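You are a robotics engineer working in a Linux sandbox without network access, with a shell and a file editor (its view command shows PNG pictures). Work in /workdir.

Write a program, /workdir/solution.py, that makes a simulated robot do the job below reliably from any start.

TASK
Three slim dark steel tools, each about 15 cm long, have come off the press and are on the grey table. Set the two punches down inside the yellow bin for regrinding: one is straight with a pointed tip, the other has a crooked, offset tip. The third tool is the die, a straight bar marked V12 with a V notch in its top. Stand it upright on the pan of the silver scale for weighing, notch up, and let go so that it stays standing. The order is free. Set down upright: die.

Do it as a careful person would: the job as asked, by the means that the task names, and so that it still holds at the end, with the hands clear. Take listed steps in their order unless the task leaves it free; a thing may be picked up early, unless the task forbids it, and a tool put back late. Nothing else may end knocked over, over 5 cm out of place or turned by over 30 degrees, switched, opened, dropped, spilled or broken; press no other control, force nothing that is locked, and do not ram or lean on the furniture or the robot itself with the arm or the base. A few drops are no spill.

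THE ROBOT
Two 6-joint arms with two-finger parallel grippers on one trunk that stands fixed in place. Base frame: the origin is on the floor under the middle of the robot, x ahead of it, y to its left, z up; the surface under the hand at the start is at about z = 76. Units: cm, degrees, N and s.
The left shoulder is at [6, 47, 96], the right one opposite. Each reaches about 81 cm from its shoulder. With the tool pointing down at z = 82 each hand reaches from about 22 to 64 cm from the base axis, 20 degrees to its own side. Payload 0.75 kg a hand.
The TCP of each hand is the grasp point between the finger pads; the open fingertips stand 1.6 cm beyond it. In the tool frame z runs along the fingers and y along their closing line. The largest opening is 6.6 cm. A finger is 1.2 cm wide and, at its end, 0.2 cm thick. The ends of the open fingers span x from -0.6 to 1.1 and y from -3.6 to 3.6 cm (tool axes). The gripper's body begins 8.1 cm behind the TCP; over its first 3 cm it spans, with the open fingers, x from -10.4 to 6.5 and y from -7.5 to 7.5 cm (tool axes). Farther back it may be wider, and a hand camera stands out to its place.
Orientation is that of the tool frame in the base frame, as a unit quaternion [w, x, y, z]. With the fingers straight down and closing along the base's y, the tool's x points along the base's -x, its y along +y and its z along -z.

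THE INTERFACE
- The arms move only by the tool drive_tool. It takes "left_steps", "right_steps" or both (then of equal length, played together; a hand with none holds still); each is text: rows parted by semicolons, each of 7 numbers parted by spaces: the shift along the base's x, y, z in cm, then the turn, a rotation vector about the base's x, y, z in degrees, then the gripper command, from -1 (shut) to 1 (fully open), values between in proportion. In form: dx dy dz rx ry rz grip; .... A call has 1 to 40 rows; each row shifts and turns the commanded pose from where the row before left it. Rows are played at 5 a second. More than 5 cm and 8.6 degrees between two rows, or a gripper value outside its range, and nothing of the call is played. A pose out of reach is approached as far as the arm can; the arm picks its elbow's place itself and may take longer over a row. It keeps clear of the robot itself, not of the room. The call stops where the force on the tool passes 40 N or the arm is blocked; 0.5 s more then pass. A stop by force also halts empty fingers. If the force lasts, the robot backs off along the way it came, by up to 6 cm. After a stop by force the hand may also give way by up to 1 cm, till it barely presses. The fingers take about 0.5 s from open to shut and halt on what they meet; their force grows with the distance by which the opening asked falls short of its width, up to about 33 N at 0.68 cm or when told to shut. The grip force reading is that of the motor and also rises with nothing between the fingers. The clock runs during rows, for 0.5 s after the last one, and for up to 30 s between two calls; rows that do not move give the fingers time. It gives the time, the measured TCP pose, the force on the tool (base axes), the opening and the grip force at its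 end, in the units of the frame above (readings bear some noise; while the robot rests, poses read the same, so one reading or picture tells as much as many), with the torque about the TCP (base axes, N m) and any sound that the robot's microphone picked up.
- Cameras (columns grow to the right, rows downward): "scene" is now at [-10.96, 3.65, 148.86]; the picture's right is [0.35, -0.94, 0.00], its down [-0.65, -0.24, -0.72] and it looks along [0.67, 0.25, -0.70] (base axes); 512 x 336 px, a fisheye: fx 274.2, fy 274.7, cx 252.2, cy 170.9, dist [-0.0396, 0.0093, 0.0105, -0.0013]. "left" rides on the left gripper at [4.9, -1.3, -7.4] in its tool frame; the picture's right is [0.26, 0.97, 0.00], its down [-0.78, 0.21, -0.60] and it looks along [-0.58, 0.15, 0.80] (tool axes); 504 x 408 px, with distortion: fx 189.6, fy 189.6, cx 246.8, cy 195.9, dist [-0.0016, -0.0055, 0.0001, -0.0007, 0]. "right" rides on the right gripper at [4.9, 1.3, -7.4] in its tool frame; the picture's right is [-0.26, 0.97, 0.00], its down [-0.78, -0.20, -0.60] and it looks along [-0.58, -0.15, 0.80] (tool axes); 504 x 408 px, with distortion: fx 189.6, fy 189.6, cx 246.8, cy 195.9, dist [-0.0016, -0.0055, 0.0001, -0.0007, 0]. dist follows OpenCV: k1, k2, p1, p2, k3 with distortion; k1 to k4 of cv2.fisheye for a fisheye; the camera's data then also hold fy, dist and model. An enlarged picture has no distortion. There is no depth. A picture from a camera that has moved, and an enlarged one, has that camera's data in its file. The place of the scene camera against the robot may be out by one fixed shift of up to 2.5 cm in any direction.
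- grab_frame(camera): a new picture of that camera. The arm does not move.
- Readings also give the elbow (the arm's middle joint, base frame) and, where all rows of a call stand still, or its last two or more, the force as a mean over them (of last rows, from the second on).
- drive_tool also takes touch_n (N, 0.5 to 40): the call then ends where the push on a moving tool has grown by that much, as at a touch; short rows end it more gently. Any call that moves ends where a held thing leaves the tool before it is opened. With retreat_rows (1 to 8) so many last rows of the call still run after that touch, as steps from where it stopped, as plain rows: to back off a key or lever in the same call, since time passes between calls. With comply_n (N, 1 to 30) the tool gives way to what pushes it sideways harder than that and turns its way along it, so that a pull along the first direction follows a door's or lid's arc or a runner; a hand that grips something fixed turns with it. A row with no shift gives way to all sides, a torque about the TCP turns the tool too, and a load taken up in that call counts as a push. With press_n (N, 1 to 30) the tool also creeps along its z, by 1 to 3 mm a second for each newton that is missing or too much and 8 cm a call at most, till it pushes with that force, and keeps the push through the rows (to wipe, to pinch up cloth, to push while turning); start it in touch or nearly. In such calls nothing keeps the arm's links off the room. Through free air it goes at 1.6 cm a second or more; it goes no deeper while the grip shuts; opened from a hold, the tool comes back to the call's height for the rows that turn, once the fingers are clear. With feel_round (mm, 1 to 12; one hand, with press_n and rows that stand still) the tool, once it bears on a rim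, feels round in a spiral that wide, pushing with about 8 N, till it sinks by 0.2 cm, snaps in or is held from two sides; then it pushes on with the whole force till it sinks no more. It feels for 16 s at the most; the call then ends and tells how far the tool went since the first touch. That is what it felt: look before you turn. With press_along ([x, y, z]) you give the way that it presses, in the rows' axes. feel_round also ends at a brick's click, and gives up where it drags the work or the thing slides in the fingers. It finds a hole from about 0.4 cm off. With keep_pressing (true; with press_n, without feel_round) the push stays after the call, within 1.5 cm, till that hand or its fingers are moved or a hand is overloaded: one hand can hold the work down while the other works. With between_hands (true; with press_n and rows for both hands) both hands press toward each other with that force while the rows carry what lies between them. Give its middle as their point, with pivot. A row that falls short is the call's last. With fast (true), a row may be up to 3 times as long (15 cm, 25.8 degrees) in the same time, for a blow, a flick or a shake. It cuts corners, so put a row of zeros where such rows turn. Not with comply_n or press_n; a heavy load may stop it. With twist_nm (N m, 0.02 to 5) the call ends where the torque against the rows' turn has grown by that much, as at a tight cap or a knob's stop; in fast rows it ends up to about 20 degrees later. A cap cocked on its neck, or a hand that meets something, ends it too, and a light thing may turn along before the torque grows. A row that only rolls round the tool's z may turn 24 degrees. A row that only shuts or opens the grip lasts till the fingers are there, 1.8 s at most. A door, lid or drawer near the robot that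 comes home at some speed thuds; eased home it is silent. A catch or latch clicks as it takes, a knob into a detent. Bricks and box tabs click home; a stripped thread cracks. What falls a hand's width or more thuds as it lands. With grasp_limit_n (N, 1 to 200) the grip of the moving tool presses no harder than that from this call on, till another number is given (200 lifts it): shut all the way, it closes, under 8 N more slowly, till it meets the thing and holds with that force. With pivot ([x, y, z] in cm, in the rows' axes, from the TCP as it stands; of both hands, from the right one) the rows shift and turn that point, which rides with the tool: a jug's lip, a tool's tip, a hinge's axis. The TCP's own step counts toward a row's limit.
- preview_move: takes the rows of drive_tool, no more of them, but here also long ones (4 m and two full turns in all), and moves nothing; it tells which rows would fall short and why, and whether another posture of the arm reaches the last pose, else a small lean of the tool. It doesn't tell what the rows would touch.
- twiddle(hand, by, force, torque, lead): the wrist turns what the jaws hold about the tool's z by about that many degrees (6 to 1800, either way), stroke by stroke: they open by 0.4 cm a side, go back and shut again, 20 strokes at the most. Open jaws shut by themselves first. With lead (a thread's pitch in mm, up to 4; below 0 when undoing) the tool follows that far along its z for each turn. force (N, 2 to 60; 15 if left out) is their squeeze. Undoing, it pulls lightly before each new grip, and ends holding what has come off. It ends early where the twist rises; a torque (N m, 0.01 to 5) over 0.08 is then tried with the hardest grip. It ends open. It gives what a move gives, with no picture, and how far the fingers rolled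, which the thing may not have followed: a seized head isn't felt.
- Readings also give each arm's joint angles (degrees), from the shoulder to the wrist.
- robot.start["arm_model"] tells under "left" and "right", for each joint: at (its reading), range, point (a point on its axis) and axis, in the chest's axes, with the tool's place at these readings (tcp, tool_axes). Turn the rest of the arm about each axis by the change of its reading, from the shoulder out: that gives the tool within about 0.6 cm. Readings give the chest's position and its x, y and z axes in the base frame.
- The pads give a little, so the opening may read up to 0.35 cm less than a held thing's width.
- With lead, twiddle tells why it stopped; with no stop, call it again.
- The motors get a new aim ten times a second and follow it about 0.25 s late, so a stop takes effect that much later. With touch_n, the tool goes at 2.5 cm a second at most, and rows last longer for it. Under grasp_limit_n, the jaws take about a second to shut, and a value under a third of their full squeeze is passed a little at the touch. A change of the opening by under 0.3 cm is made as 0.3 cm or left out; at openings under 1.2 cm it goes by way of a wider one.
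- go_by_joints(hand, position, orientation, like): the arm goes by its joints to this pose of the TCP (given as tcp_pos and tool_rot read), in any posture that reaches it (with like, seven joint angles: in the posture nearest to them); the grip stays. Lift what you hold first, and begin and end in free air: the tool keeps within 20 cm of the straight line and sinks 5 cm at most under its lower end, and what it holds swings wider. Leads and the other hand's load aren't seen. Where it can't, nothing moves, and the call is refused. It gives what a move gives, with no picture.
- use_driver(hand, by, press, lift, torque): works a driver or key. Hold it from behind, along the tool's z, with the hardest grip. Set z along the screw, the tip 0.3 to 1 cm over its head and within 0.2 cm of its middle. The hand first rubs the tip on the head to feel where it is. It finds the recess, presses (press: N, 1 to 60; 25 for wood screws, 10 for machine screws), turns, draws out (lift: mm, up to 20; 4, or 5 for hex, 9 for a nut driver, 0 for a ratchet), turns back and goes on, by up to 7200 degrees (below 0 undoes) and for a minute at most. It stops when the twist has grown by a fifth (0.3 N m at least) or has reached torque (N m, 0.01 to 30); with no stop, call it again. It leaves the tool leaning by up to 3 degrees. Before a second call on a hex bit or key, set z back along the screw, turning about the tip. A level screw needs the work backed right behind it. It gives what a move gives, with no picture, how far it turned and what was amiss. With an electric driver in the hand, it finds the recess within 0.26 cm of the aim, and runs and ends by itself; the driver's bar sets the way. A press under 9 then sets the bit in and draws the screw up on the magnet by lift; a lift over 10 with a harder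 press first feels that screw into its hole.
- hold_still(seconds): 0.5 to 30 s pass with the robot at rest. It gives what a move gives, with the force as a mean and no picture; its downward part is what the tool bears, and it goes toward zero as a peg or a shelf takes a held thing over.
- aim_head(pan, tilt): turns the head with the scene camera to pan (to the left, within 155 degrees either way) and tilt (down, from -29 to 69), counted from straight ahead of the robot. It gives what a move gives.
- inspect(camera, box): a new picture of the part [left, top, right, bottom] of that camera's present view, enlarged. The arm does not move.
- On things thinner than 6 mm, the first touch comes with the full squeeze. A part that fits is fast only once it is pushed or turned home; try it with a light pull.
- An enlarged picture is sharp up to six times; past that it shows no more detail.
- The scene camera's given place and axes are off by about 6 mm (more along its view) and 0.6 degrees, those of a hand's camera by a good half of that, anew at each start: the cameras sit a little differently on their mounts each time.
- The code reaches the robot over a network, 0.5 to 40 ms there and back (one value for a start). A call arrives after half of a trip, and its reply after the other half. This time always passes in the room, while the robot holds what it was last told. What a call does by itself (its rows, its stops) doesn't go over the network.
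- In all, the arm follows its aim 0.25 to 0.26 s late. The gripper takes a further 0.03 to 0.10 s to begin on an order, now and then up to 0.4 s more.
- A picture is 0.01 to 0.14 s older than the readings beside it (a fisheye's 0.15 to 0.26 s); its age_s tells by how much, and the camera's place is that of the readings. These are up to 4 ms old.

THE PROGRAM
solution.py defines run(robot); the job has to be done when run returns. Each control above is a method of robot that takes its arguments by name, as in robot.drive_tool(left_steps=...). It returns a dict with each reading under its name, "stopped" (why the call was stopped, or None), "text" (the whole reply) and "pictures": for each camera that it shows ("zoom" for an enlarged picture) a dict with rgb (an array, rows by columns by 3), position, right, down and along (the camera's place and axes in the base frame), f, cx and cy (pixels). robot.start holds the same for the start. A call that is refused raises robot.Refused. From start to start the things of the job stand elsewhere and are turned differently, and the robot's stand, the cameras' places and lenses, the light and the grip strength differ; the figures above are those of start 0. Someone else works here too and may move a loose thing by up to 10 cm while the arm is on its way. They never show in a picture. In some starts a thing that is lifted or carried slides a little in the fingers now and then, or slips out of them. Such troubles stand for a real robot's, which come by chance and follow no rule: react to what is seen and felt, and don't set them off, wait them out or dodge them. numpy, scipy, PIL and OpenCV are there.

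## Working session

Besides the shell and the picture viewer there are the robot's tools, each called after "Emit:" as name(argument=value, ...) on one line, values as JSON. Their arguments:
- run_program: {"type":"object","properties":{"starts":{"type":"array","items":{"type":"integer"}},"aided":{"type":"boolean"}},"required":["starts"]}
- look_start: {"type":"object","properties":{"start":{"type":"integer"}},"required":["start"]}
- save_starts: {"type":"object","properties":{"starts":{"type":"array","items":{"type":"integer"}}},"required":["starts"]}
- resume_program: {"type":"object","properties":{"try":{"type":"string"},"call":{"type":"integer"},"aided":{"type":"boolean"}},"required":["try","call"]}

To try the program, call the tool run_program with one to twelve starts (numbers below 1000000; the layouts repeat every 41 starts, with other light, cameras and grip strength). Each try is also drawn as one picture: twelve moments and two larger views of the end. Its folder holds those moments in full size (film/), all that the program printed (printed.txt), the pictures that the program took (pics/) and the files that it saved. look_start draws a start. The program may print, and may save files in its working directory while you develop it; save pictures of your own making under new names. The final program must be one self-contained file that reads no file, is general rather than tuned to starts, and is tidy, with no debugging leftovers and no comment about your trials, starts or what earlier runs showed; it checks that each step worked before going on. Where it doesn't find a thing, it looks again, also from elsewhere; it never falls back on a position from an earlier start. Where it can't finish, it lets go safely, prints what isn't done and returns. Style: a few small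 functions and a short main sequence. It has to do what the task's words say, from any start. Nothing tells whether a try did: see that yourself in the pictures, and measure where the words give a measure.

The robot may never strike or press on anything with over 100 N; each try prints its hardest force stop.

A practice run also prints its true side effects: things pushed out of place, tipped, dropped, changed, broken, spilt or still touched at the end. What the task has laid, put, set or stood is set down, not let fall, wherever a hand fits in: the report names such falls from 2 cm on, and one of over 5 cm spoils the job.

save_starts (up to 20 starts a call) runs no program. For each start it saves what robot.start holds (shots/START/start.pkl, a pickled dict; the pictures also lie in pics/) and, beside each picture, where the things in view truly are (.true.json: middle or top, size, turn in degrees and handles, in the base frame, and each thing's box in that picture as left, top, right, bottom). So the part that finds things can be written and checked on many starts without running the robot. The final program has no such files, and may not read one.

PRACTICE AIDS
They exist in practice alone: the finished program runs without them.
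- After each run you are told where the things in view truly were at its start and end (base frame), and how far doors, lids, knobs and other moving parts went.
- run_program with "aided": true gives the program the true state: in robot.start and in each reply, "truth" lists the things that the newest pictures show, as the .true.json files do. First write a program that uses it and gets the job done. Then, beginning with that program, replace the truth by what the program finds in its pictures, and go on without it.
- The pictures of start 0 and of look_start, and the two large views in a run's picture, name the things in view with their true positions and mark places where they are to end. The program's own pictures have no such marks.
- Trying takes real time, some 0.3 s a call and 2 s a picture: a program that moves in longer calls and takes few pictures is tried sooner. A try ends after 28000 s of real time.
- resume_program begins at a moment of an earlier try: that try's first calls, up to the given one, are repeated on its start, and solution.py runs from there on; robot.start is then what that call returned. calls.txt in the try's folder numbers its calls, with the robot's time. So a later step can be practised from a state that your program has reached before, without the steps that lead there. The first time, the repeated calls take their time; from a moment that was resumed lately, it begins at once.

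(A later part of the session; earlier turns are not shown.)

Emit:
run_program(starts=[233,229,227,221,224,222,206,218,234,213,208,245])

```text
start 233: the program ran to its end; ended at 453 s after 305 calls; force stops 0; side effects: none; picture: runs/047_start233/film.png
truly, at the start (base frame, cm): straight punch middle [36.0, 31.0, 76.7], turned -90.0 degrees; parts bin middle [36.3, 5.7, 82.2], turned 85.0 degrees; offset punch middle [31.5, -14.0, 76.7], turned -171.0 degrees; bending die middle [25.9, -26.0, 83.5], turned -149.0 degrees; parts scale pan top [64.8, -15.0, 77.8], turned -90.0 degrees; bend key middle [54.5, -35.0, 84.3], slid to -0.0 (shut 0.0, open 0.5); parts scale tare button middle [54.4, -20.5, 77.9], slid to -0.0 (shut 0.0, open 0.2); belt run key middle [54.5, -42.0, 84.3], slid to -0.0 (shut 0.0, open 0.5); control switch middle [63.2, -35.0, 84.7], turned to 45.0 degrees (shut -45.0, open 45.0); parts scale middle [63.0, -15.0, 76.9], turned -90.0 degrees; microfibre cloth middle [35.7, -49.2, 76.3], its own corners [[24.8, -37.9, 76.3], [24.3, -59.4, 76.4], [45.9, -60.0, 76.3], [46.4, -38.6, 76.4]], 100% lying open
truly, at the end (base frame, cm): straight punch middle [36.1, 5.0, 77.1], turned -95.0 degrees; parts bin middle [36.3, 5.7, 82.2], turned 85.0 degrees; offset punch middle [35.2, 6.1, 78.6], turned 93.0 degrees; bending die middle [65.7, -15.3, 85.3], turned -62.0 degrees; parts scale pan top [64.8, -15.0, 77.8], turned -90.0 degrees; bend key middle [54.5, -35.0, 84.3], slid to -0.0 (shut 0.0, open 0.5); belt run key middle [54.5, -42.0, 84.3], slid to -0.0 (shut 0.0, open 0.5); microfibre cloth middle [35.7, -49.2, 76.3], its own corners [[24.8, -37.9, 76.3], [24.3, -59.4, 76.4], [45.9, -60.0, 76.3],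 [46.4, -38.6, 76.4]], 100% lying open; belt stop key middle [54.5, -49.0, 84.3], slid to -0.0 (shut 0.0, open 0.5); control switch middle [63.2, -35.0, 84.7], turned to 45.0 degrees (shut -45.0, open 45.0); angle bracket middle [56.8, 42.0, 78.7], turned -87.0 degrees; gauge slider middle [70.7, 14.6, 92.0], slid to 0.0 (shut 0.0, open 9.8); angle dial middle [63.2, -43.5, 84.7], turned to -50.0 degrees (shut -50.0, open 50.0)
truly, parts that move: bend key slides from 0 (shut) to 5 (open) mm: -0 at the start, -0 to -0 on the way, -0 at the end; parts scale tare button slides from 0 (shut) to 2 (open) mm: -0 at the start, -0 to -0 on the way, -0 at the end; belt run key slides from 0 (shut) to 5 (open) mm: -0 at the start, -0 to -0 on the way, -0 at the end; control switch turns from -45 (shut) to 45 (open) degrees: 45 at the start, 45 to 45 on the way, 45 at the end; gauge slider slides from 0 (shut) to 98 (open) mm: 0 at the start, 0 to 0 on the way, 0 at the end; belt stop key slides from 0 (shut) to 5 (open) mm: -0 at the start, -0 to -0 on the way, -0 at the end; angle dial turns from -50 (shut) to 50 (open) degrees: -50 at the start, -50 to -50 on the way, -50 at the end; counter reset key slides from 0 (shut) to 5 (open) mm: -0 at the start, -0 to -0 on the way, -0 at the end
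the straight punch has been moved
the offset punch left the fingers
the offset punch left the fingers

start 229: the program ran to its end; ended at 289 s after 202 calls; force stops 0; side effects: none; picture: runs/047_start229/film.png
truly, at the start (base frame, cm): straight punch middle [36.0, 31.0, 76.7], turned -90.0 degrees; parts bin middle [38.0, 4.7, 82.2], turned -79.0 degrees; offset punch middle [31.5, -14.0, 76.7], turned -171.0 degrees; bending die middle [28.2, -28.6, 83.5], turned 79.0 degrees; parts scale pan top [64.8, -15.0, 77.8], turned -90.0 degrees; bend key middle [54.5, -35.0, 84.3], slid to -0.0 (shut 0.0, open 0.5); parts scale tare button middle [54.4, -20.5, 77.9], slid to -0.0 (shut 0.0, open 0.2); belt run key middle [54.5, -42.0, 84.3], slid to -0.0 (shut 0.0, open 0.5); control switch middle [63.2, -35.0, 84.7], turned to 45.0 degrees (shut -45.0, open 45.0); parts scale middle [63.0, -15.0, 76.9], turned -90.0 degrees; microfibre cloth middle [35.7, -49.2, 76.3], its own corners [[24.8, -37.9, 76.3], [24.3, -59.4, 76.4], [45.9, -60.0, 76.3], [46.4, -38.6, 76.4]], 100% lying open
truly, at the end (base frame, cm): straight punch middle [37.4, 4.6, 77.1], turned 101.0 degrees; parts bin middle [38.0, 4.7, 82.2], turned -79.0 degrees; offset punch middle [35.5, 3.3, 78.6], turned -75.0 degrees; bending die middle [65.5, -12.1, 85.3], turned -72.0 degrees; parts scale pan top [64.8, -15.0, 77.8], turned -90.0 degrees; bend key middle [54.5, -35.0, 84.3], slid to -0.0 (shut 0.0, open 0.5); belt run key middle [54.5, -42.0, 84.3], slid to -0.0 (shut 0.0, open 0.5); parts scale tare button middle [54.4, -20.5, 77.9], slid to -0.0 (shut 0.0, open 0.2); microfibre cloth middle [35.7, -49.2, 76.3], its own corners [[24.8, -37.9, 76.3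], [24.3, -59.4, 76.4], [45.9, -60.0, 76.3], [46.4, -38.6, 76.4]], 100% lying open; belt stop key middle [54.5, -49.0, 84.3], slid to -0.0 (shut 0.0, open 0.5); control switch middle [63.2, -35.0, 84.7], turned to 45.0 degrees (shut -45.0, open 45.0); angle dial middle [63.2, -43.5, 84.7], turned to -50.0 degrees (shut -50.0, open 50.0); angle bracket middle [56.8, 42.0, 78.7], turned -87.0 degrees; gauge slider middle [70.7, 14.6, 92.0], slid to 0.0 (shut 0.0, open 9.8); counter reset key middle [54.5, -56.0, 84.3], slid to -0.0 (shut 0.0, open 0.5)
truly, parts that move: bend key slides from 0 (shut) to 5 (open) mm: -0 at the start, -0 to -0 on the way, -0 at the end; parts scale tare button slides from 0 (shut) to 2 (open) mm: -0 at the start, -0 to -0 on the way, -0 at the end; belt run key slides from 0 (shut) to 5 (open) mm: -0 at the start, -0 to -0 on the way, -0 at the end; control switch turns from -45 (shut) to 45 (open) degrees: 45 at the start, 45 to 45 on the way, 45 at the end; belt stop key slides from 0 (shut) to 5 (open) mm: -0 at the start, -0 to -0 on the way, -0 at the end; angle dial turns from -50 (shut) to 50 (open) degrees: -50 at the start, -50 to -50 on the way, -50 at the end; gauge slider slides from 0 (shut) to 98 (open) mm: 0 at the start, 0 to 0 on the way, 0 at the end; counter reset key slides from 0 (shut) to 5 (open) mm: -0 at the start, -0 to -0 on the way, -0 at the end

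start 227: the program ran to its end; ended at 382 s after 253 calls; force stops 0; side effects: none; picture: runs/047_start227/film.png
truly, at the start (base frame, cm): straight punch middle [36.0, 36.0, 76.7], turned -90.0 degrees; parts bin middle [31.4, 9.3, 82.2], turned 81.0 degrees; offset punch middle [31.5, -9.0, 76.7], turned -171.0 degrees; bending die middle [29.6, -21.7, 83.5], turned 146.0 degrees; parts scale pan top [64.8, -10.0, 77.8], turned -90.0 degrees; parts scale tare button middle [54.4, -15.5, 77.9], slid to -0.0 (shut 0.0, open 0.2); bend key middle [54.5, -30.0, 84.3], slid to -0.0 (shut 0.0, open 0.5)
truly, at the end (base frame, cm): straight punch middle [33.5, 7.8, 77.1], turned 76.0 degrees; parts bin middle [31.4, 9.4, 82.2], turned 82.0 degrees; offset punch middle [29.9, 10.9, 78.7], turned 117.0 degrees; bending die middle [61.5, -10.0, 85.3], turned 29.0 degrees; parts scale pan top [64.8, -10.0, 77.8], turned -90.0 degrees; belt run key middle [54.5, -37.0, 84.3], slid to -0.0 (shut 0.0, open 0.5); microfibre cloth middle [35.7, -44.2, 76.3], its own corners [[24.8, -32.9, 76.3], [24.3, -54.4, 76.4], [45.9, -55.0, 76.3], [46.4, -33.6, 76.4]], 100% lying open; belt stop key middle [54.5, -44.0, 84.3], slid to -0.0 (shut 0.0, open 0.5); parts scale tare button middle [54.4, -15.5, 77.9], slid to -0.0 (shut 0.0, open 0.2); control switch middle [63.2, -30.0, 84.7], turned to 45.0 degrees (shut -45.0, open 45.0); counter reset key middle [54.5, -51.0, 84.3], slid to -0.0 (shut 0.0, open 0.5); angle dial middle [63.2, -38.5, 84.7], turned to -50.0 degrees (shut -50.0, open 50.0); gauge slider middle [70.7, 19.6, 92.0], slid to 0.0 (shut 0.0, open 9.8)
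truly, parts that move: parts scale tare button slides from 0 (shut) to 2 (open) mm: -0 at the start, -0 to -0 on the way, -0 at the end; bend key slides from 0 (shut) to 5 (open) mm: -0 at the start, -0 to -0 on the way, -0 at the end; belt stop key slides from 0 (shut) to 5 (open) mm: -0 at the start, -0 to -0 on the way, -0 at the end; control switch turns from -45 (shut) to 45 (open) degrees: 45 at the start, 45 to 45 on the way, 45 at the end; angle dial turns from -50 (shut) to 50 (open) degrees: -50 at the start, -50 to -50 on the way, -50 at the end; regrip switch turns from -45 (shut) to 45 (open) degrees: -45 at the start, -45 to -45 on the way, -45 at the end; gauge slider slides from 0 (shut) to 98 (open) mm: 0 at the start, 0 to 0 on the way, 0 at the end; belt run key slides from 0 (shut) to 5 (open) mm: -0 at the start, -0 to -0 on the way, -0 at the end
the offset punch left the fingers

start 221: the program ran to its end; ended at 284 s after 208 calls; force stops 0; side effects: none; picture: runs/047_start221/film.png
truly, at the start (base frame, cm): straight punch middle [36.0, 26.0, 76.7], turned -90.0 degrees; parts bin middle [29.5, 2.5, 82.2], turned 5.0 degrees; offset punch middle [31.5, -19.0, 76.7], turned -171.0 degrees; bending die middle [39.7, -32.9, 83.5], turned -116.0 degrees; parts scale pan top [64.8, -20.0, 77.8], turned -90.0 degrees; bend key middle [54.5, -40.0, 84.3], slid to -0.0 (shut 0.0, open 0.5); parts scale tare button middle [54.4, -25.5, 77.9], slid to -0.0 (shut 0.0, open 0.2); belt run key middle [54.5, -47.0, 84.3], slid to -0.0 (shut 0.0, open 0.5); control switch middle [63.2, -40.0, 84.7], turned to 45.0 degrees (shut -45.0, open 45.0); parts scale middle [63.0, -20.0, 76.9], turned -90.0 degrees; belt stop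 key middle [54.5, -54.0, 84.3], slid to -0.0 (shut 0.0, open 0.5); microfibre cloth middle [35.7, -54.2, 76.3], its own corners [[24.8, -42.9, 76.3], [24.3, -64.4, 76.4], [45.9, -65.0, 76.3], [46.5, -43.6, 76.4]], 100% lying open; angle dial middle [63.2, -48.5, 84.7], turned to -50.0 degrees (shut -50.0, open 50.0)
truly, at the end (base frame, cm): straight punch middle [28.9, 1.0, 77.1], turned -42.0 degrees; parts bin middle [29.4, 2.4, 82.2], turned 5.0 degrees; offset punch middle [25.8, 2.9, 77.9], turned 155.0 degrees; bending die middle [65.6, -21.4, 85.3], turned -50.0 degrees; parts scale pan top [64.8, -20.0, 77.8], turned -90.0 degrees; bend key middle [54.5, -40.0, 84.3], slid to -0.0 (shut 0.0, open 0.5); belt run key middle [54.5, -47.0, 84.3], slid to -0.0 (shut 0.0, open 0.5); angle bracket middle [56.8, 37.0, 78.7], turned -87.0 degrees; microfibre cloth middle [35.7, -54.2, 76.3], its own corners [[24.8, -42.9, 76.3], [24.3, -64.4, 76.4], [45.9, -65.0, 76.3], [46.5, -43.6, 76.4]], 100% lying open; control switch middle [63.2, -40.0, 84.7], turned to 45.0 degrees (shut -45.0, open 45.0); belt stop key middle [54.5, -54.0, 84.3], slid to -0.0 (shut 0.0, open 0.5); parts scale middle [63.0, -20.0, 76.9], turned -90.0 degrees
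truly, parts that move: bend key slides from 0 (shut) to 5 (open) mm: -0 at the start, -0 to -0 on the way, -0 at the end; parts scale tare button slides from 0 (shut) to 2 (open) mm: -0 at the start, -0 to -0 on the way, -0 at the end; belt run key slides from 0 (shut) to 5 (open) mm: -0 at the start, -0 to -0 on the way, -0 at the end; control switch turns from -45 (shut) to 45 (open) degrees: 45 at the start, 45 to 45 on the way, 45 at the end; belt stop key slides from 0 (shut) to 5 (open) mm: -0 at the start, -0 to -0 on the way, -0 at the end; angle dial turns from -50 (shut) to 50 (open) degrees: -50 at the start, -50 to -50 on the way, -50 at the end; regrip switch turns from -45 (shut) to 45 (open) degrees: -45 at the start, -45 to -45 on the way, -45 at the end; counter reset key slides from 0 (shut) to 5 (open) mm: -0 at the start, -0 to -0 on the way, -0 at the end

start 224: the program ran to its end; ended at 274 s after 206 calls; force stops 0; side effects: none; picture: runs/047_start224/film.png
truly, at the start (base frame, cm): straight punch middle [36.0, 31.0, 76.7], turned -90.0 degrees; parts bin middle [30.9, 3.0, 82.2], turned -93.0 degrees; offset punch middle [31.5, -14.0, 76.7], turned -171.0 degrees; bending die middle [42.3, -10.0, 83.5], turned 33.0 degrees; parts scale pan top [64.8, -15.0, 77.8], turned -90.0 degrees; parts scale tare button middle [54.4, -20.5, 77.9], slid to -0.0 (shut 0.0, open 0.2); bend key middle [54.5, -35.0, 84.3], slid to -0.0 (shut 0.0, open 0.5)
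truly, at the end (base frame, cm): straight punch middle [30.0, 3.0, 77.1], turned 121.0 degrees; parts bin middle [30.9, 3.0, 82.2], turned -93.0 degrees; offset punch middle [29.6, 2.6, 78.6], turned -64.0 degrees; bending die middle [62.9, -15.1, 85.3], turned -50.0 degrees; parts scale pan top [64.8, -15.0, 77.8], turned -90.0 degrees; bend key middle [54.5, -35.0, 84.3], slid to -0.0 (shut 0.0, open 0.5); belt run key middle [54.5, -42.0, 84.3], slid to -0.0 (shut 0.0, open 0.5); microfibre cloth middle [35.7, -49.2, 76.3], its own corners [[24.8, -37.9, 76.3], [24.3, -59.4, 76.4], [45.9, -60.0, 76.3], [46.5, -38.6, 76.4]], 100% lying open; belt stop key middle [54.5, -49.0, 84.3], slid to -0.0 (shut 0.0, open 0.5); control switch middle [63.2, -35.0, 84.7], turned to 45.0 degrees (shut -45.0, open 45.0); angle bracket middle [56.8, 42.0, 78.7], turned -87.0 degrees; angle dial middle [63.2, -43.5, 84.7], turned to -50.0 degrees (shut -50.0, open 50.0); gauge slider middle [70.7, 14.7, 92.0], slid to 0.0 (shut 0.0, open 9.8)
truly, parts that move: parts scale tare button slides from 0 (shut) to 2 (open) mm: -0 at the start, -0 to -0 on the way, -0 at the end; bend key slides from 0 (shut) to 5 (open) mm: -0 at the start, -0 to -0 on the way, -0 at the end; belt run key slides from 0 (shut) to 5 (open) mm: -0 at the start, -0 to -0 on the way, -0 at the end; control switch turns from -45 (shut) to 45 (open) degrees: 45 at the start, 45 to 45 on the way, 45 at the end; angle dial turns from -50 (shut) to 50 (open) degrees: -50 at the start, -50 to -50 on the way, -50 at the end; gauge slider slides from 0 (shut) to 98 (open) mm: 0 at the start, 0 to 0 on the way, 0 at the end; belt stop key slides from 0 (shut) to 5 (open) mm: -0 at the start, -0 to -0 on the way, -0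 at the end; regrip switch turns from -45 (shut) to 45 (open) degrees: -45 at the start, -45 to -45 on the way, -45 at the end

start 222: the program ran to its end; ended at 299 s after 214 calls; force stops 0; side effects: none; picture: runs/047_start222/film.png
truly, at the start (base frame, cm): straight punch middle [41.0, 31.0, 76.7], turned -90.0 degrees; parts bin middle [46.6, 8.3, 82.2], turned 95.0 degrees; offset punch middle [36.5, -14.0, 76.7], turned -171.0 degrees; bending die middle [48.7, -15.4, 83.5], turned 16.0 degrees; parts scale pan top [69.8, -15.0, 77.8], turned -90.0 degrees; parts scale tare button middle [59.4, -20.5, 77.9], slid to -0.0 (shut 0.0, open 0.2); bend key middle [59.5, -35.0, 84.3], slid to -0.0 (shut 0.0, open 0.5); belt run key middle [59.5, -42.0, 84.3], slid to -0.0 (shut 0.0, open 0.5)
truly, at the end (base frame, cm): straight punch middle [47.5, 9.6, 77.1], turned 76.0 degrees; parts bin middle [46.6, 8.3, 82.2], turned 95.0 degrees; offset punch middle [44.8, 8.2, 78.6], turned -98.0 degrees; bending die middle [65.6, -14.1, 85.3], turned -59.0 degrees; parts scale pan top [69.8, -15.0, 77.8], turned -90.0 degrees; bend key middle [59.5, -35.0, 84.3], slid to -0.0 (shut 0.0, open 0.5); microfibre cloth middle [40.7, -49.2, 76.3], its own corners [[29.8, -37.9, 76.3], [29.3, -59.4, 76.4], [50.9, -60.0, 76.3], [51.5, -38.6, 76.4]], 100% lying open; belt run key middle [59.5, -42.0, 84.3], slid to -0.0 (shut 0.0, open 0.5); belt stop key middle [59.5, -49.0, 84.3], slid to -0.0 (shut 0.0, open 0.5)
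truly, parts that move: parts scale tare button slides from 0 (shut) to 2 (open) mm: -0 at the start, -0 to -0 on the way, -0 at the end; bend key slides from 0 (shut) to 5 (open) mm: -0 at the start, -0 to -0 on the way, -0 at the end; belt run key slides from 0 (shut) to 5 (open) mm: -0 at the start, -0 to -0 on the way, -0 at the end; control switch turns from -45 (shut) to 45 (open) degrees: 45 at the start, 45 to 45 on the way, 45 at the end; belt stop key slides from 0 (shut) to 5 (open) mm: -0 at the start, -0 to -0 on the way, -0 at the end; angle dial turns from -50 (shut) to 50 (open) degrees: -50 at the start, -50 to -50 on the way, -50 at the end; regrip switch turns from -45 (shut) to 45 (open) degrees: -45 at the start, -45 to -45 on the way, -45 at the end; counter reset key slides from 0 (shut) to 5 (open) mm: -0 at the start, -0 to -0 on the way, -0 at the end

start 206: the program ran to its end; ended at 287 s after 216 calls; force stops 0; side effects: none; picture: runs/047_start206/film.png
truly, at the start (base frame, cm): straight punch middle [36.0, 31.0, 76.7], turned -90.0 degrees; parts bin middle [43.4, 9.7, 82.2], turned 2.0 degrees; offset punch middle [31.5, -14.0, 76.7], turned -171.0 degrees; bending die middle [37.8, -25.3, 83.5], turned 141.0 degrees; parts scale pan top [64.8, -15.0, 77.8], turned -90.0 degrees; parts scale tare button middle [54.4, -20.5, 77.9], slid to -0.0 (shut 0.0, open 0.2)
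truly, at the end (base frame, cm): straight punch middle [43.0, 9.7, 77.1], turned -116.0 degrees; parts bin middle [43.4, 9.7, 82.2], turned 2.0 degrees; offset punch middle [47.5, 12.7, 77.1], turned 33.0 degrees; bending die middle [64.8, -16.4, 85.3], turned 40.0 degrees; parts scale pan top [64.8, -15.0, 77.8], turned -90.0 degrees; bend key middle [54.5, -35.0, 84.3], slid to -0.0 (shut 0.0, open 0.5); belt run key middle [54.5, -42.0, 84.3], slid to -0.0 (shut 0.0, open 0.5); parts scale tare button middle [54.4, -20.5, 77.9], slid to -0.0 (shut 0.0, open 0.2); microfibre cloth middle [35.7, -49.2, 76.3], its own corners [[24.8, -37.9, 76.3], [24.3, -59.4, 76.4], [45.9, -60.0, 76.3], [46.5, -38.6, 76.4]], 100% lying open; belt stop key middle [54.5, -49.0, 84.3], slid to -0.0 (shut 0.0, open 0.5); control switch middle [63.2, -35.0, 84.7], turned to 45.0 degrees (shut -45.0, open 45.0); angle bracket middle [56.8, 42.0, 78.7], turned -87.0 degrees; angle dial middle [63.2, -43.5, 84.7], turned to -50.0 degrees (shut -50.0, open 50.0); gauge slider middle [70.7, 14.7, 92.0], slid to 0.0 (shut 0.0, open 9.8)
truly, parts that move: parts scale tare button slides from 0 (shut) to 2 (open) mm: -0 at the start, -0 to -0 on the way, -0 at the end; bend key slides from 0 (shut) to 5 (open) mm: -0 at the start, -0 to -0 on the way, -0 at the end; control switch turns from -45 (shut) to 45 (open) degrees: 45 at the start, 45 to 45 on the way, 45 at the end; angle dial turns from -50 (shut) to 50 (open) degrees: -50 at the start, -50 to -50 on the way, -50 at the end; gauge slider slides from 0 (shut) to 98 (open) mm: 0 at the start, 0 to 0 on the way, 0 at the end; belt stop key slides from 0 (shut) to 5 (open) mm: -0 at the start, -0 to -0 on the way, -0 at the end; belt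 run key slides from 0 (shut) to 5 (open) mm: -0 at the start, -0 to -0 on the way, -0 at the end; regrip switch turns from -45 (shut) to 45 (open) degrees: -45 at the start, -45 to -45 on the way, -45 at the end
the straight punch has been moved

start 218: the program ran to its end; ended at 298 s after 208 calls; force stops 1, the hardest at 40 N; side effects: none; picture: runs/047_start218/film.png
truly, at the start (base frame, cm): straight punch middle [36.0, 31.0, 76.7], turned -90.0 degrees; parts bin middle [41.8, 7.8, 82.2], turned -8.0 degrees; offset punch middle [31.5, -14.0, 76.7], turned -171.0 degrees; bending die middle [46.1, -19.7, 83.5], turned 0.0 degrees; parts scale pan top [64.8, -15.0, 77.8], turned -90.0 degrees; bend key middle [54.5, -35.0, 84.3], slid to -0.0 (shut 0.0, open 0.5)
truly, at the end (base frame, cm): straight punch middle [42.9, 6.7, 77.1], turned -40.0 degrees; parts bin middle [41.8, 7.8, 82.2], turned -8.0 degrees; offset punch middle [42.4, 6.0, 78.6], turned 148.0 degrees; bending die middle [64.6, -13.0, 85.3], turned -71.0 degrees; parts scale pan top [64.8, -15.0, 77.8], turned -90.0 degrees; bend key middle [54.5, -35.0, 84.3], slid to -0.0 (shut 0.0, open 0.5); belt run key middle [54.5, -42.0, 84.3], slid to -0.0 (shut 0.0, open 0.5); parts scale tare button middle [54.4, -20.5, 77.9], slid to -0.0 (shut 0.0, open 0.2); microfibre cloth middle [35.7, -49.2, 76.3], its own corners [[24.8, -37.9, 76.3], [24.3, -59.4, 76.4], [45.9, -60.0, 76.3], [46.4, -38.6, 76.4]], 100% lying open; belt stop key middle [54.5, -49.0, 84.3], slid to -0.0 (shut 0.0, open 0.5); control switch middle [63.2, -35.0, 84.7], turned to 45.0 degrees (shut -45.0, open 45.0); angle bracket middle [56.8, 42.0, 78.7], turned -87.0 degrees; angle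 dial middle [63.2, -43.5, 84.7], turned to -50.0 degrees (shut -50.0, open 50.0); gauge slider middle [70.7, 14.6, 92.0], slid to 0.0 (shut 0.0, open 9.8)
truly, parts that move: bend key slides from 0 (shut) to 5 (open) mm: -0 at the start, -0 to -0 on the way, -0 at the end; control switch turns from -45 (shut) to 45 (open) degrees: 45 at the start, 45 to 45 on the way, 45 at the end; angle dial turns from -50 (shut) to 50 (open) degrees: -50 at the start, -50 to -50 on the way, -50 at the end; counter reset key slides from 0 (shut) to 5 (open) mm: -0 at the start, -0 to -0 on the way, -0 at the end; gauge slider slides from 0 (shut) to 98 (open) mm: 0 at the start, 0 to 0 on the way, 0 at the end; parts scale tare button slides from 0 (shut) to 2 (open) mm: -0 at the start, -0 to -0 on the way, -0 at the end; belt stop key slides from 0 (shut) to 5 (open) mm: -0 at the start, -0 to -0 on the way, -0 at the end; belt run key slides from 0 (shut) to 5 (open) mm: -0 at the start, -0 to -0 on the way, -0 at the end

start 234: the program ran to its end; ended at 368 s after 255 calls; force stops 0; side effects: none; picture: runs/047_start234/film.png
truly, at the start (base frame, cm): straight punch middle [36.0, 31.0, 76.7], turned -90.0 degrees; parts bin middle [35.5, 8.4, 82.2], turned 66.0 degrees; offset punch middle [31.5, -14.0, 76.7], turned -171.0 degrees; bending die middle [45.0, -11.8, 83.5], turned 168.0 degrees; parts scale pan top [64.8, -15.0, 77.8], turned -90.0 degrees; gauge slider middle [70.7, 14.7, 92.0], slid to 0.0 (shut 0.0, open 9.8); parts scale tare button middle [54.4, -20.5, 77.9], slid to -0.0 (shut 0.0, open 0.2); bend key middle [54.5, -35.0, 84.3], slid to -0.0 (shut 0.0, open 0.5)
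truly, at the end (base frame, cm): straight punch middle [34.8, 8.7, 77.1], turned -119.0 degrees; parts bin middle [35.6, 8.5, 82.2], turned 66.0 degrees; offset punch middle [35.6, 13.1, 77.1], turned 74.0 degrees; bending die middle [63.8, -13.7, 85.3], turned 108.0 degrees; parts scale pan top [64.8, -15.0, 77.8], turned -90.0 degrees; bend key middle [54.5, -35.0, 84.3], slid to -0.0 (shut 0.0, open 0.5); belt run key middle [54.5, -42.0, 84.3], slid to -0.0 (shut 0.0, open 0.5); parts scale tare button middle [54.4, -20.5, 77.9], slid to -0.0 (shut 0.0, open 0.2); microfibre cloth middle [35.7, -49.2, 76.3], its own corners [[24.8, -37.9, 76.3], [24.3, -59.4, 76.4], [45.9, -60.0, 76.3], [46.5, -38.6, 76.4]], 100% lying open; belt stop key middle [54.5, -49.0, 84.3], slid to -0.0 (shut 0.0, open 0.5); control switch middle [63.2, -35.0, 84.7], turned to 45.0 degrees (shut -45.0, open 45.0); angle bracket middle [56.8, 42.0, 78.7], turned -87.0 degrees; angle dial middle [63.2, -43.5, 84.7], turned to -50.0 degrees (shut -50.0, open 50.0); gauge slider middle [70.7, 14.7, 92.0], slid to 0.0 (shut 0.0, open 9.8)
truly, parts that move: gauge slider slides from 0 (shut) to 98 (open) mm: 0 at the start, 0 to 0 on the way, 0 at the end; parts scale tare button slides from 0 (shut) to 2 (open) mm: -0 at the start, -0 to -0 on the way, -0 at the end; bend key slides from 0 (shut) to 5 (open) mm: -0 at the start, -0 to -0 on the way, -0 at the end; belt stop key slides from 0 (shut) to 5 (open) mm: -0 at the start, -0 to -0 on the way, -0 at the end; control switch turns from -45 (shut) to 45 (open) degrees: 45 at the start, 45 to 45 on the way, 45 at the end; angle dial turns from -50 (shut) to 50 (open) degrees: -50 at the start, -50 to -50 on the way, -50 at the end; counter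 reset key slides from 0 (shut) to 5 (open) mm: -0 at the start, -0 to -0 on the way, -0 at the end; belt run key slides from 0 (shut) to 5 (open) mm: -0 at the start, -0 to -0 on the way, -0 at the end
the offset punch left the fingers
the offset punch has been moved

start 213: the program ran to its end; ended at 303 s after 197 calls; force stops 0; side effects: none; picture: runs/047_start213/film.png
truly, at the start (base frame, cm): straight punch middle [36.0, 36.0, 76.7], turned -90.0 degrees; parts bin middle [32.3, 13.2, 82.2], turned -13.0 degrees; offset punch middle [31.5, -9.0, 76.7], turned -171.0 degrees; bending die middle [35.5, -22.5, 83.5], turned -100.0 degrees; parts scale pan top [64.8, -10.0, 77.8], turned -90.0 degrees; parts scale tare button middle [54.4, -15.5, 77.9], slid to -0.0 (shut 0.0, open 0.2); bend key middle [54.5, -30.0, 84.3], slid to -0.0 (shut 0.0, open 0.5); gauge slider middle [70.7, 19.7, 92.0], slid to 0.0 (shut 0.0, open 9.8); belt run key middle [54.5, -37.0, 84.3], slid to -0.0 (shut 0.0, open 0.5)
truly, at the end (base frame, cm): straight punch middle [34.4, 9.3, 77.1], turned 62.0 degrees; parts bin middle [32.3, 13.1, 82.2], turned -13.0 degrees; offset punch middle [30.2, 10.7, 77.1], turned -96.0 degrees; bending die middle [64.1, -11.4, 85.3], turned -52.0 degrees; parts scale pan top [64.8, -10.0, 77.8], turned -90.0 degrees; belt run key middle [54.5, -37.0, 84.3], slid to -0.0 (shut 0.0, open 0.5); microfibre cloth middle [35.7, -44.2, 76.3], its own corners [[24.8, -32.9, 76.3], [24.3, -54.4, 76.4], [45.9, -55.0, 76.3], [46.5, -33.6, 76.4]], 100% lying open; belt stop key middle [54.5, -44.0, 84.3], slid to -0.0 (shut 0.0, open 0.5); parts scale tare button middle [54.4, -15.5, 77.9], slid to -0.0 (shut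 0.0, open 0.2); control switch middle [63.2, -30.0, 84.7], turned to 45.0 degrees (shut -45.0, open 45.0); counter reset key middle [54.5, -51.0, 84.3], slid to -0.0 (shut 0.0, open 0.5); angle dial middle [63.2, -38.5, 84.7], turned to -50.0 degrees (shut -50.0, open 50.0); gauge slider middle [70.7, 19.7, 92.0], slid to 0.0 (shut 0.0, open 9.8)
truly, parts that move: parts scale tare button slides from 0 (shut) to 2 (open) mm: -0 at the start, -0 to -0 on the way, -0 at the end; bend key slides from 0 (shut) to 5 (open) mm: -0 at the start, -0 to -0 on the way, -0 at the end; gauge slider slides from 0 (shut) to 98 (open) mm: 0 at the start, 0 to 0 on the way, 0 at the end; belt run key slides from 0 (shut) to 5 (open) mm: -0 at the start, -0 to -0 on the way, -0 at the end; control switch turns from -45 (shut) to 45 (open) degrees: 45 at the start, 45 to 45 on the way, 45 at the end; angle dial turns from -50 (shut) to 50 (open) degrees: -50 at the start, -50 to -50 on the way, -50 at the end; counter reset key slides from 0 (shut) to 5 (open) mm: -0 at the start, -0 to -0 on the way, -0 at the end; belt stop key slides from 0 (shut) to 5 (open) mm: -0 at the start, -0 to -0 on the way, -0 at the end
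the straight punch left the fingers

start 208: the program ran to its end; ended at 275 s after 209 calls; force stops 0; side effects: none; picture: runs/047_start208/film.png
truly, at the start (base frame, cm): straight punch middle [36.0, 31.0, 76.7], turned -90.0 degrees; parts bin middle [35.3, 8.6, 82.2], turned -96.0 degrees; offset punch middle [31.5, -14.0, 76.7], turned -171.0 degrees; bending die middle [39.3, -24.3, 83.5], turned 11.0 degrees; parts scale pan top [64.8, -15.0, 77.8], turned -90.0 degrees; bend key middle [54.5, -35.0, 84.3], slid to -0.0 (shut 0.0, open 0.5); parts scale tare button middle [54.4, -20.5, 77.9], slid to -0.0 (shut 0.0, open 0.2); belt run key middle [54.5, -42.0, 84.3], slid to -0.0 (shut 0.0, open 0.5); gauge slider middle [70.7, 14.7, 92.0], slid to 0.0 (shut 0.0, open 9.8); control switch middle [63.2, -35.0, 84.7], turned to 45.0 degrees (shut -45.0, open 45.0); parts scale middle [63.0, -15.0, 76.9], turned -90.0 degrees; microfibre cloth middle [35.7, -49.2, 76.3], its own corners [[24.8, -37.9, 76.3], [24.3, -59.4, 76.4], [45.9, -60.0, 76.3], [46.5, -38.6, 76.4]], 100% lying open; belt stop key middle [54.5, -49.0, 84.3], slid to -0.0 (shut 0.0, open 0.5)
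truly, at the end (base frame, cm): straight punch middle [34.0, 6.8, 77.1], turned 67.0 degrees; parts bin middle [35.3, 8.6, 82.2], turned -96.0 degrees; offset punch middle [34.1, 10.4, 77.1], turned -119.0 degrees; bending die middle [65.2, -12.7, 85.3], turned -52.0 degrees; parts scale pan top [64.8, -15.0, 77.8], turned -90.0 degrees; bend key middle [54.5, -35.0, 84.3], slid to -0.0 (shut 0.0, open 0.5); belt run key middle [54.5, -42.0, 84.3], slid to -0.0 (shut 0.0, open 0.5); parts scale tare button middle [54.4, -20.5, 77.9], slid to -0.0 (shut 0.0, open 0.2); microfibre cloth middle [35.7, -49.2, 76.3], its own corners [[24.8, -37.9, 76.3], [24.3, -59.4, 76.4], [45.9, -60.0, 76.3], [46.5, -38.6, 76.4]], 100% lying open; belt stop key middle [54.5, -49.0, 84.3], slid to -0.0 (shut 0.0, open 0.5); control switch middle [63.2, -35.0, 84.7], turned to 45.0 degrees (shut -45.0, open 45.0); angle dial middle [63.2, -43.5, 84.7], turned to -50.0 degrees (shut -50.0, open 50.0); angle bracket middle [56.8, 42.0, 78.7], turned -87.0 degrees; counter reset key middle [54.5, -56.0, 84.3], slid to -0.0 (shut 0.0, open 0.5); gauge slider middle [70.7, 14.7, 92.0], slid to 0.0 (shut 0.0, open 9.8); parts scale middle [63.0, -15.0, 76.9], turned -90.0 degrees
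truly, parts that move: bend key slides from 0 (shut) to 5 (open) mm: -0 at the start, -0 to -0 on the way, -0 at the end; parts scale tare button slides from 0 (shut) to 2 (open) mm: -0 at the start, -0 to -0 on the way, -0 at the end; belt run key slides from 0 (shut) to 5 (open) mm: -0 at the start, -0 to -0 on the way, -0 at the end; gauge slider slides from 0 (shut) to 98 (open) mm: 0 at the start, 0 to 0 on the way, 0 at the end; control switch turns from -45 (shut) to 45 (open) degrees: 45 at the start, 45 to 45 on the way, 45 at the end; belt stop key slides from 0 (shut) to 5 (open) mm: -0 at the start, -0 to -0 on the way, -0 at the end; angle dial turns from -50 (shut) to 50 (open) degrees: -50 at the start, -50 to -50 on the way, -50 at the end; counter reset key slides from 0 (shut) to 5 (open) mm: -0 at the start, -0 to -0 on the way, -0 at the end
the straight punch has been moved

start 245: the program ran to its end; ended at 255 s after 203 calls; force stops 0; side effects: none; picture: runs/047_start245/film.png
truly, at the start (base frame, cm): straight punch middle [36.0, 36.0, 76.7], turned -90.0 degrees; parts bin middle [38.2, 14.3, 82.2], turned 67.0 degrees; offset punch middle [31.5, -9.0, 76.7], turned -171.0 degrees; bending die middle [36.6, -19.7, 83.5], turned -56.0 degrees; parts scale pan top [64.8, -10.0, 77.8], turned -90.0 degrees; parts scale tare button middle [54.4, -15.5, 77.9], slid to -0.0 (shut 0.0, open 0.2); bend key middle [54.5, -30.0, 84.3], slid to -0.0 (shut 0.0, open 0.5); gauge slider middle [70.7, 19.6, 92.0], slid to 0.0 (shut 0.0, open 9.8)
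truly, at the end (base frame, cm): straight punch middle [37.1, 13.1, 77.1], turned -125.0 degrees; parts bin middle [38.9, 14.0, 82.2], turned 67.0 degrees; offset punch middle [40.1, 15.2, 77.9], turned 63.0 degrees; bending die middle [61.3, -7.9, 85.3], turned -137.0 degrees; parts scale pan top [64.8, -10.0, 77.8], turned -90.0 degrees; belt run key middle [54.5, -37.0, 84.3], slid to -0.0 (shut 0.0, open 0.5); microfibre cloth middle [35.7, -44.2, 76.3], its own corners [[24.8, -32.9, 76.3], [24.3, -54.4, 76.4], [45.9, -55.0, 76.3], [46.4, -33.6, 76.4]], 100% lying open; belt stop key middle [54.5, -44.0, 84.3], slid to -0.0 (shut 0.0, open 0.5); parts scale tare button middle [54.4, -15.5, 77.9], slid to -0.0 (shut 0.0, open 0.2); control switch middle [63.2, -30.0, 84.7], turned to 45.0 degrees (shut -45.0, open 45.0); angle dial middle [63.2, -38.5, 84.7], turned to -50.0 degrees (shut -50.0, open 50.0); counter reset key middle [54.5, -51.0, 84.3], slid to -0.0 (shut 0.0, open 0.5); gauge slider middle [70.7, 19.6, 92.0], slid to 0.0 (shut 0.0, open 9.8)
truly, parts that move: parts scale tare button slides from 0 (shut) to 2 (open) mm: -0 at the start, -0 to -0 on the way, -0 at the end; bend key slides from 0 (shut) to 5 (open) mm: -0 at the start, -0 to -0 on the way, -0 at the end; gauge slider slides from 0 (shut) to 98 (open) mm: 0 at the start, 0 to 0 on the way, 0 at the end; belt stop key slides from 0 (shut) to 5 (open) mm: -0 at the start, -0 to -0 on the way, -0 at the end; control switch turns from -45 (shut) to 45 (open) degrees: 45 at the start, 45 to 45 on the way, 45 at the end; angle dial turns from -50 (shut) to 50 (open) degrees: -50 at the start, -50 to -50 on the way, -50 at the end; belt run key slides from 0 (shut) to 5 (open) mm: -0 at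 the start, -0 to -0 on the way, -0 at the end; counter reset key slides from 0 (shut) to 5 (open) mm: -0 at the start, -0 to -0 on the way, -0 at the end
```

```bash
cd /workdir && cmp solution.py /tmp/final_046.py && echo same && python3 -m py_compile solution.py && echo compiles && grep -nE "open\(|np\.load|pickle|truth|imwrite|\.save\(" solution.py; ls -d */ | head -30; ls -dt $(find . -maxdepth 3 -type d -name "*047*") | head -20
```

```text
same
compiles
__pycache__/
pics/
runs/
shots/
src/
start0/
v/
./runs/047_start233
./runs/047_start213
./runs/047_start234
./runs/047_start222
./runs/047_start218
./runs/047_start221
./runs/047_start227
./runs/047_start208
./runs/047_start229
./runs/047_start224
./runs/047_start245
./runs/047_start206
```

```bash
cd /workdir && ls runs/047_start218 runs/047_start218/film; cat runs/047_start218/printed.txt | tail -40; grep -n -i -E "stop|force" runs/047_start218/calls.txt | cut -c1-260 | head
```

```text
runs/047_start218:
calls.txt
film
film.png
pics
printed.txt
solution.py

runs/047_start218/film:
00_0s.png
01_21s.png
02_39s.png
03_62s.png
04_81s.png
05_93s.png
06_125s.png
07_140s.png
08_177s.png
09_225s.png
10_253s.png
11_298s.png
```

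View /workdir/runs/047_start218/film.png

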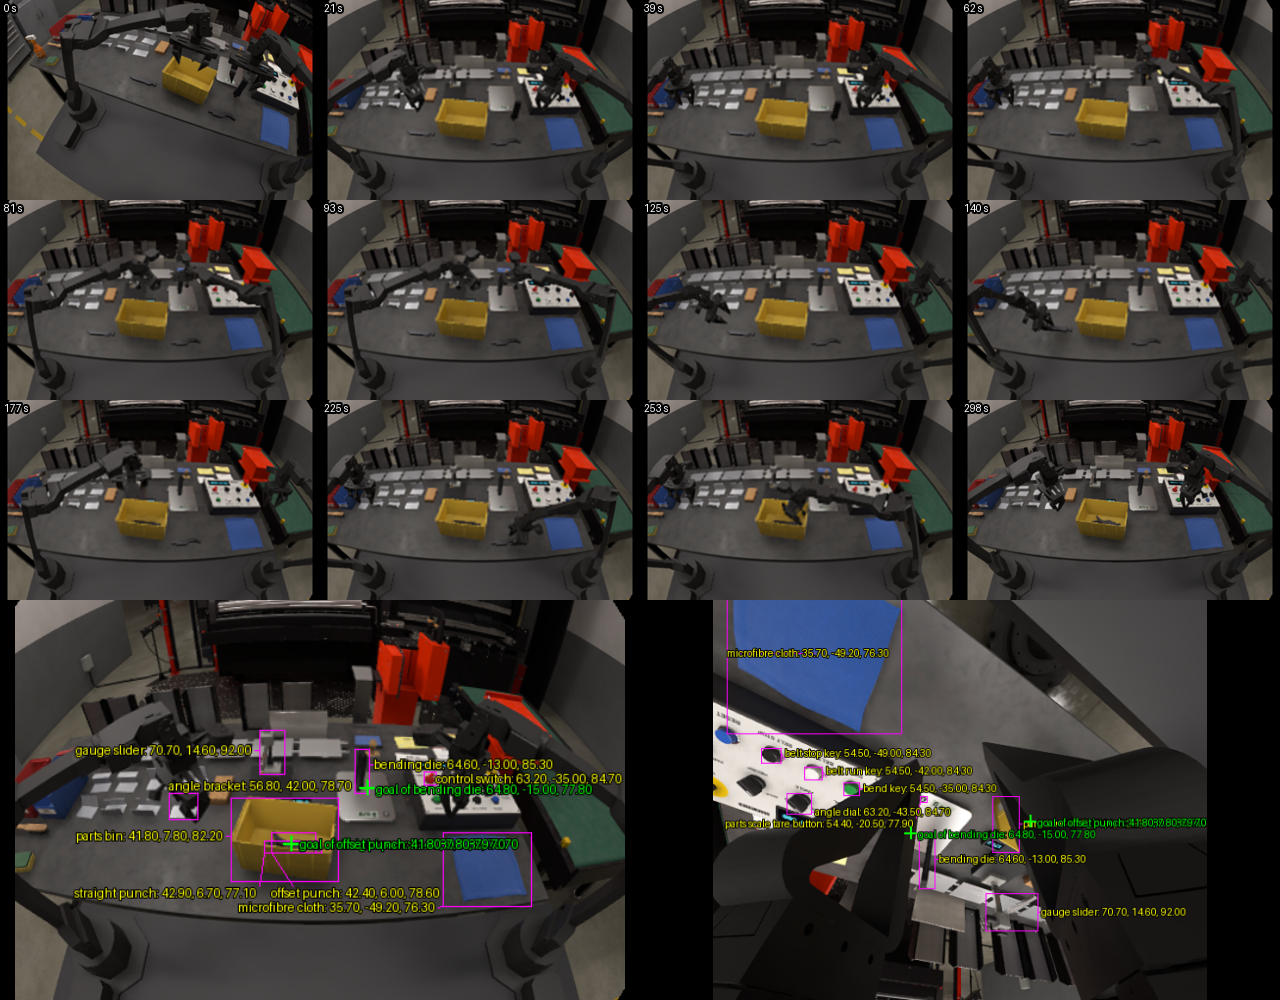

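View /workdir/runs/047_start233/film.png

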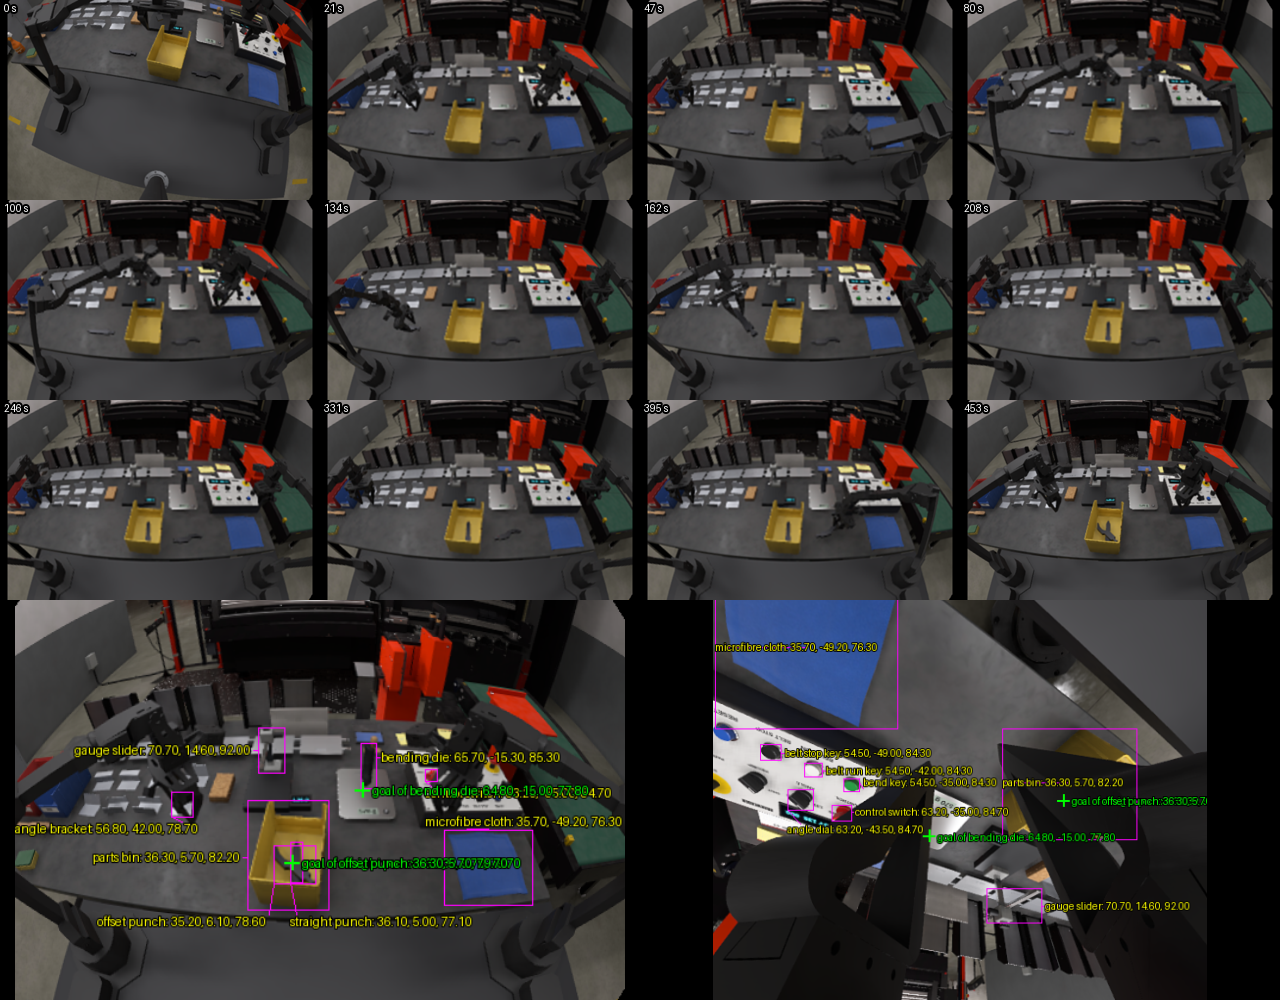

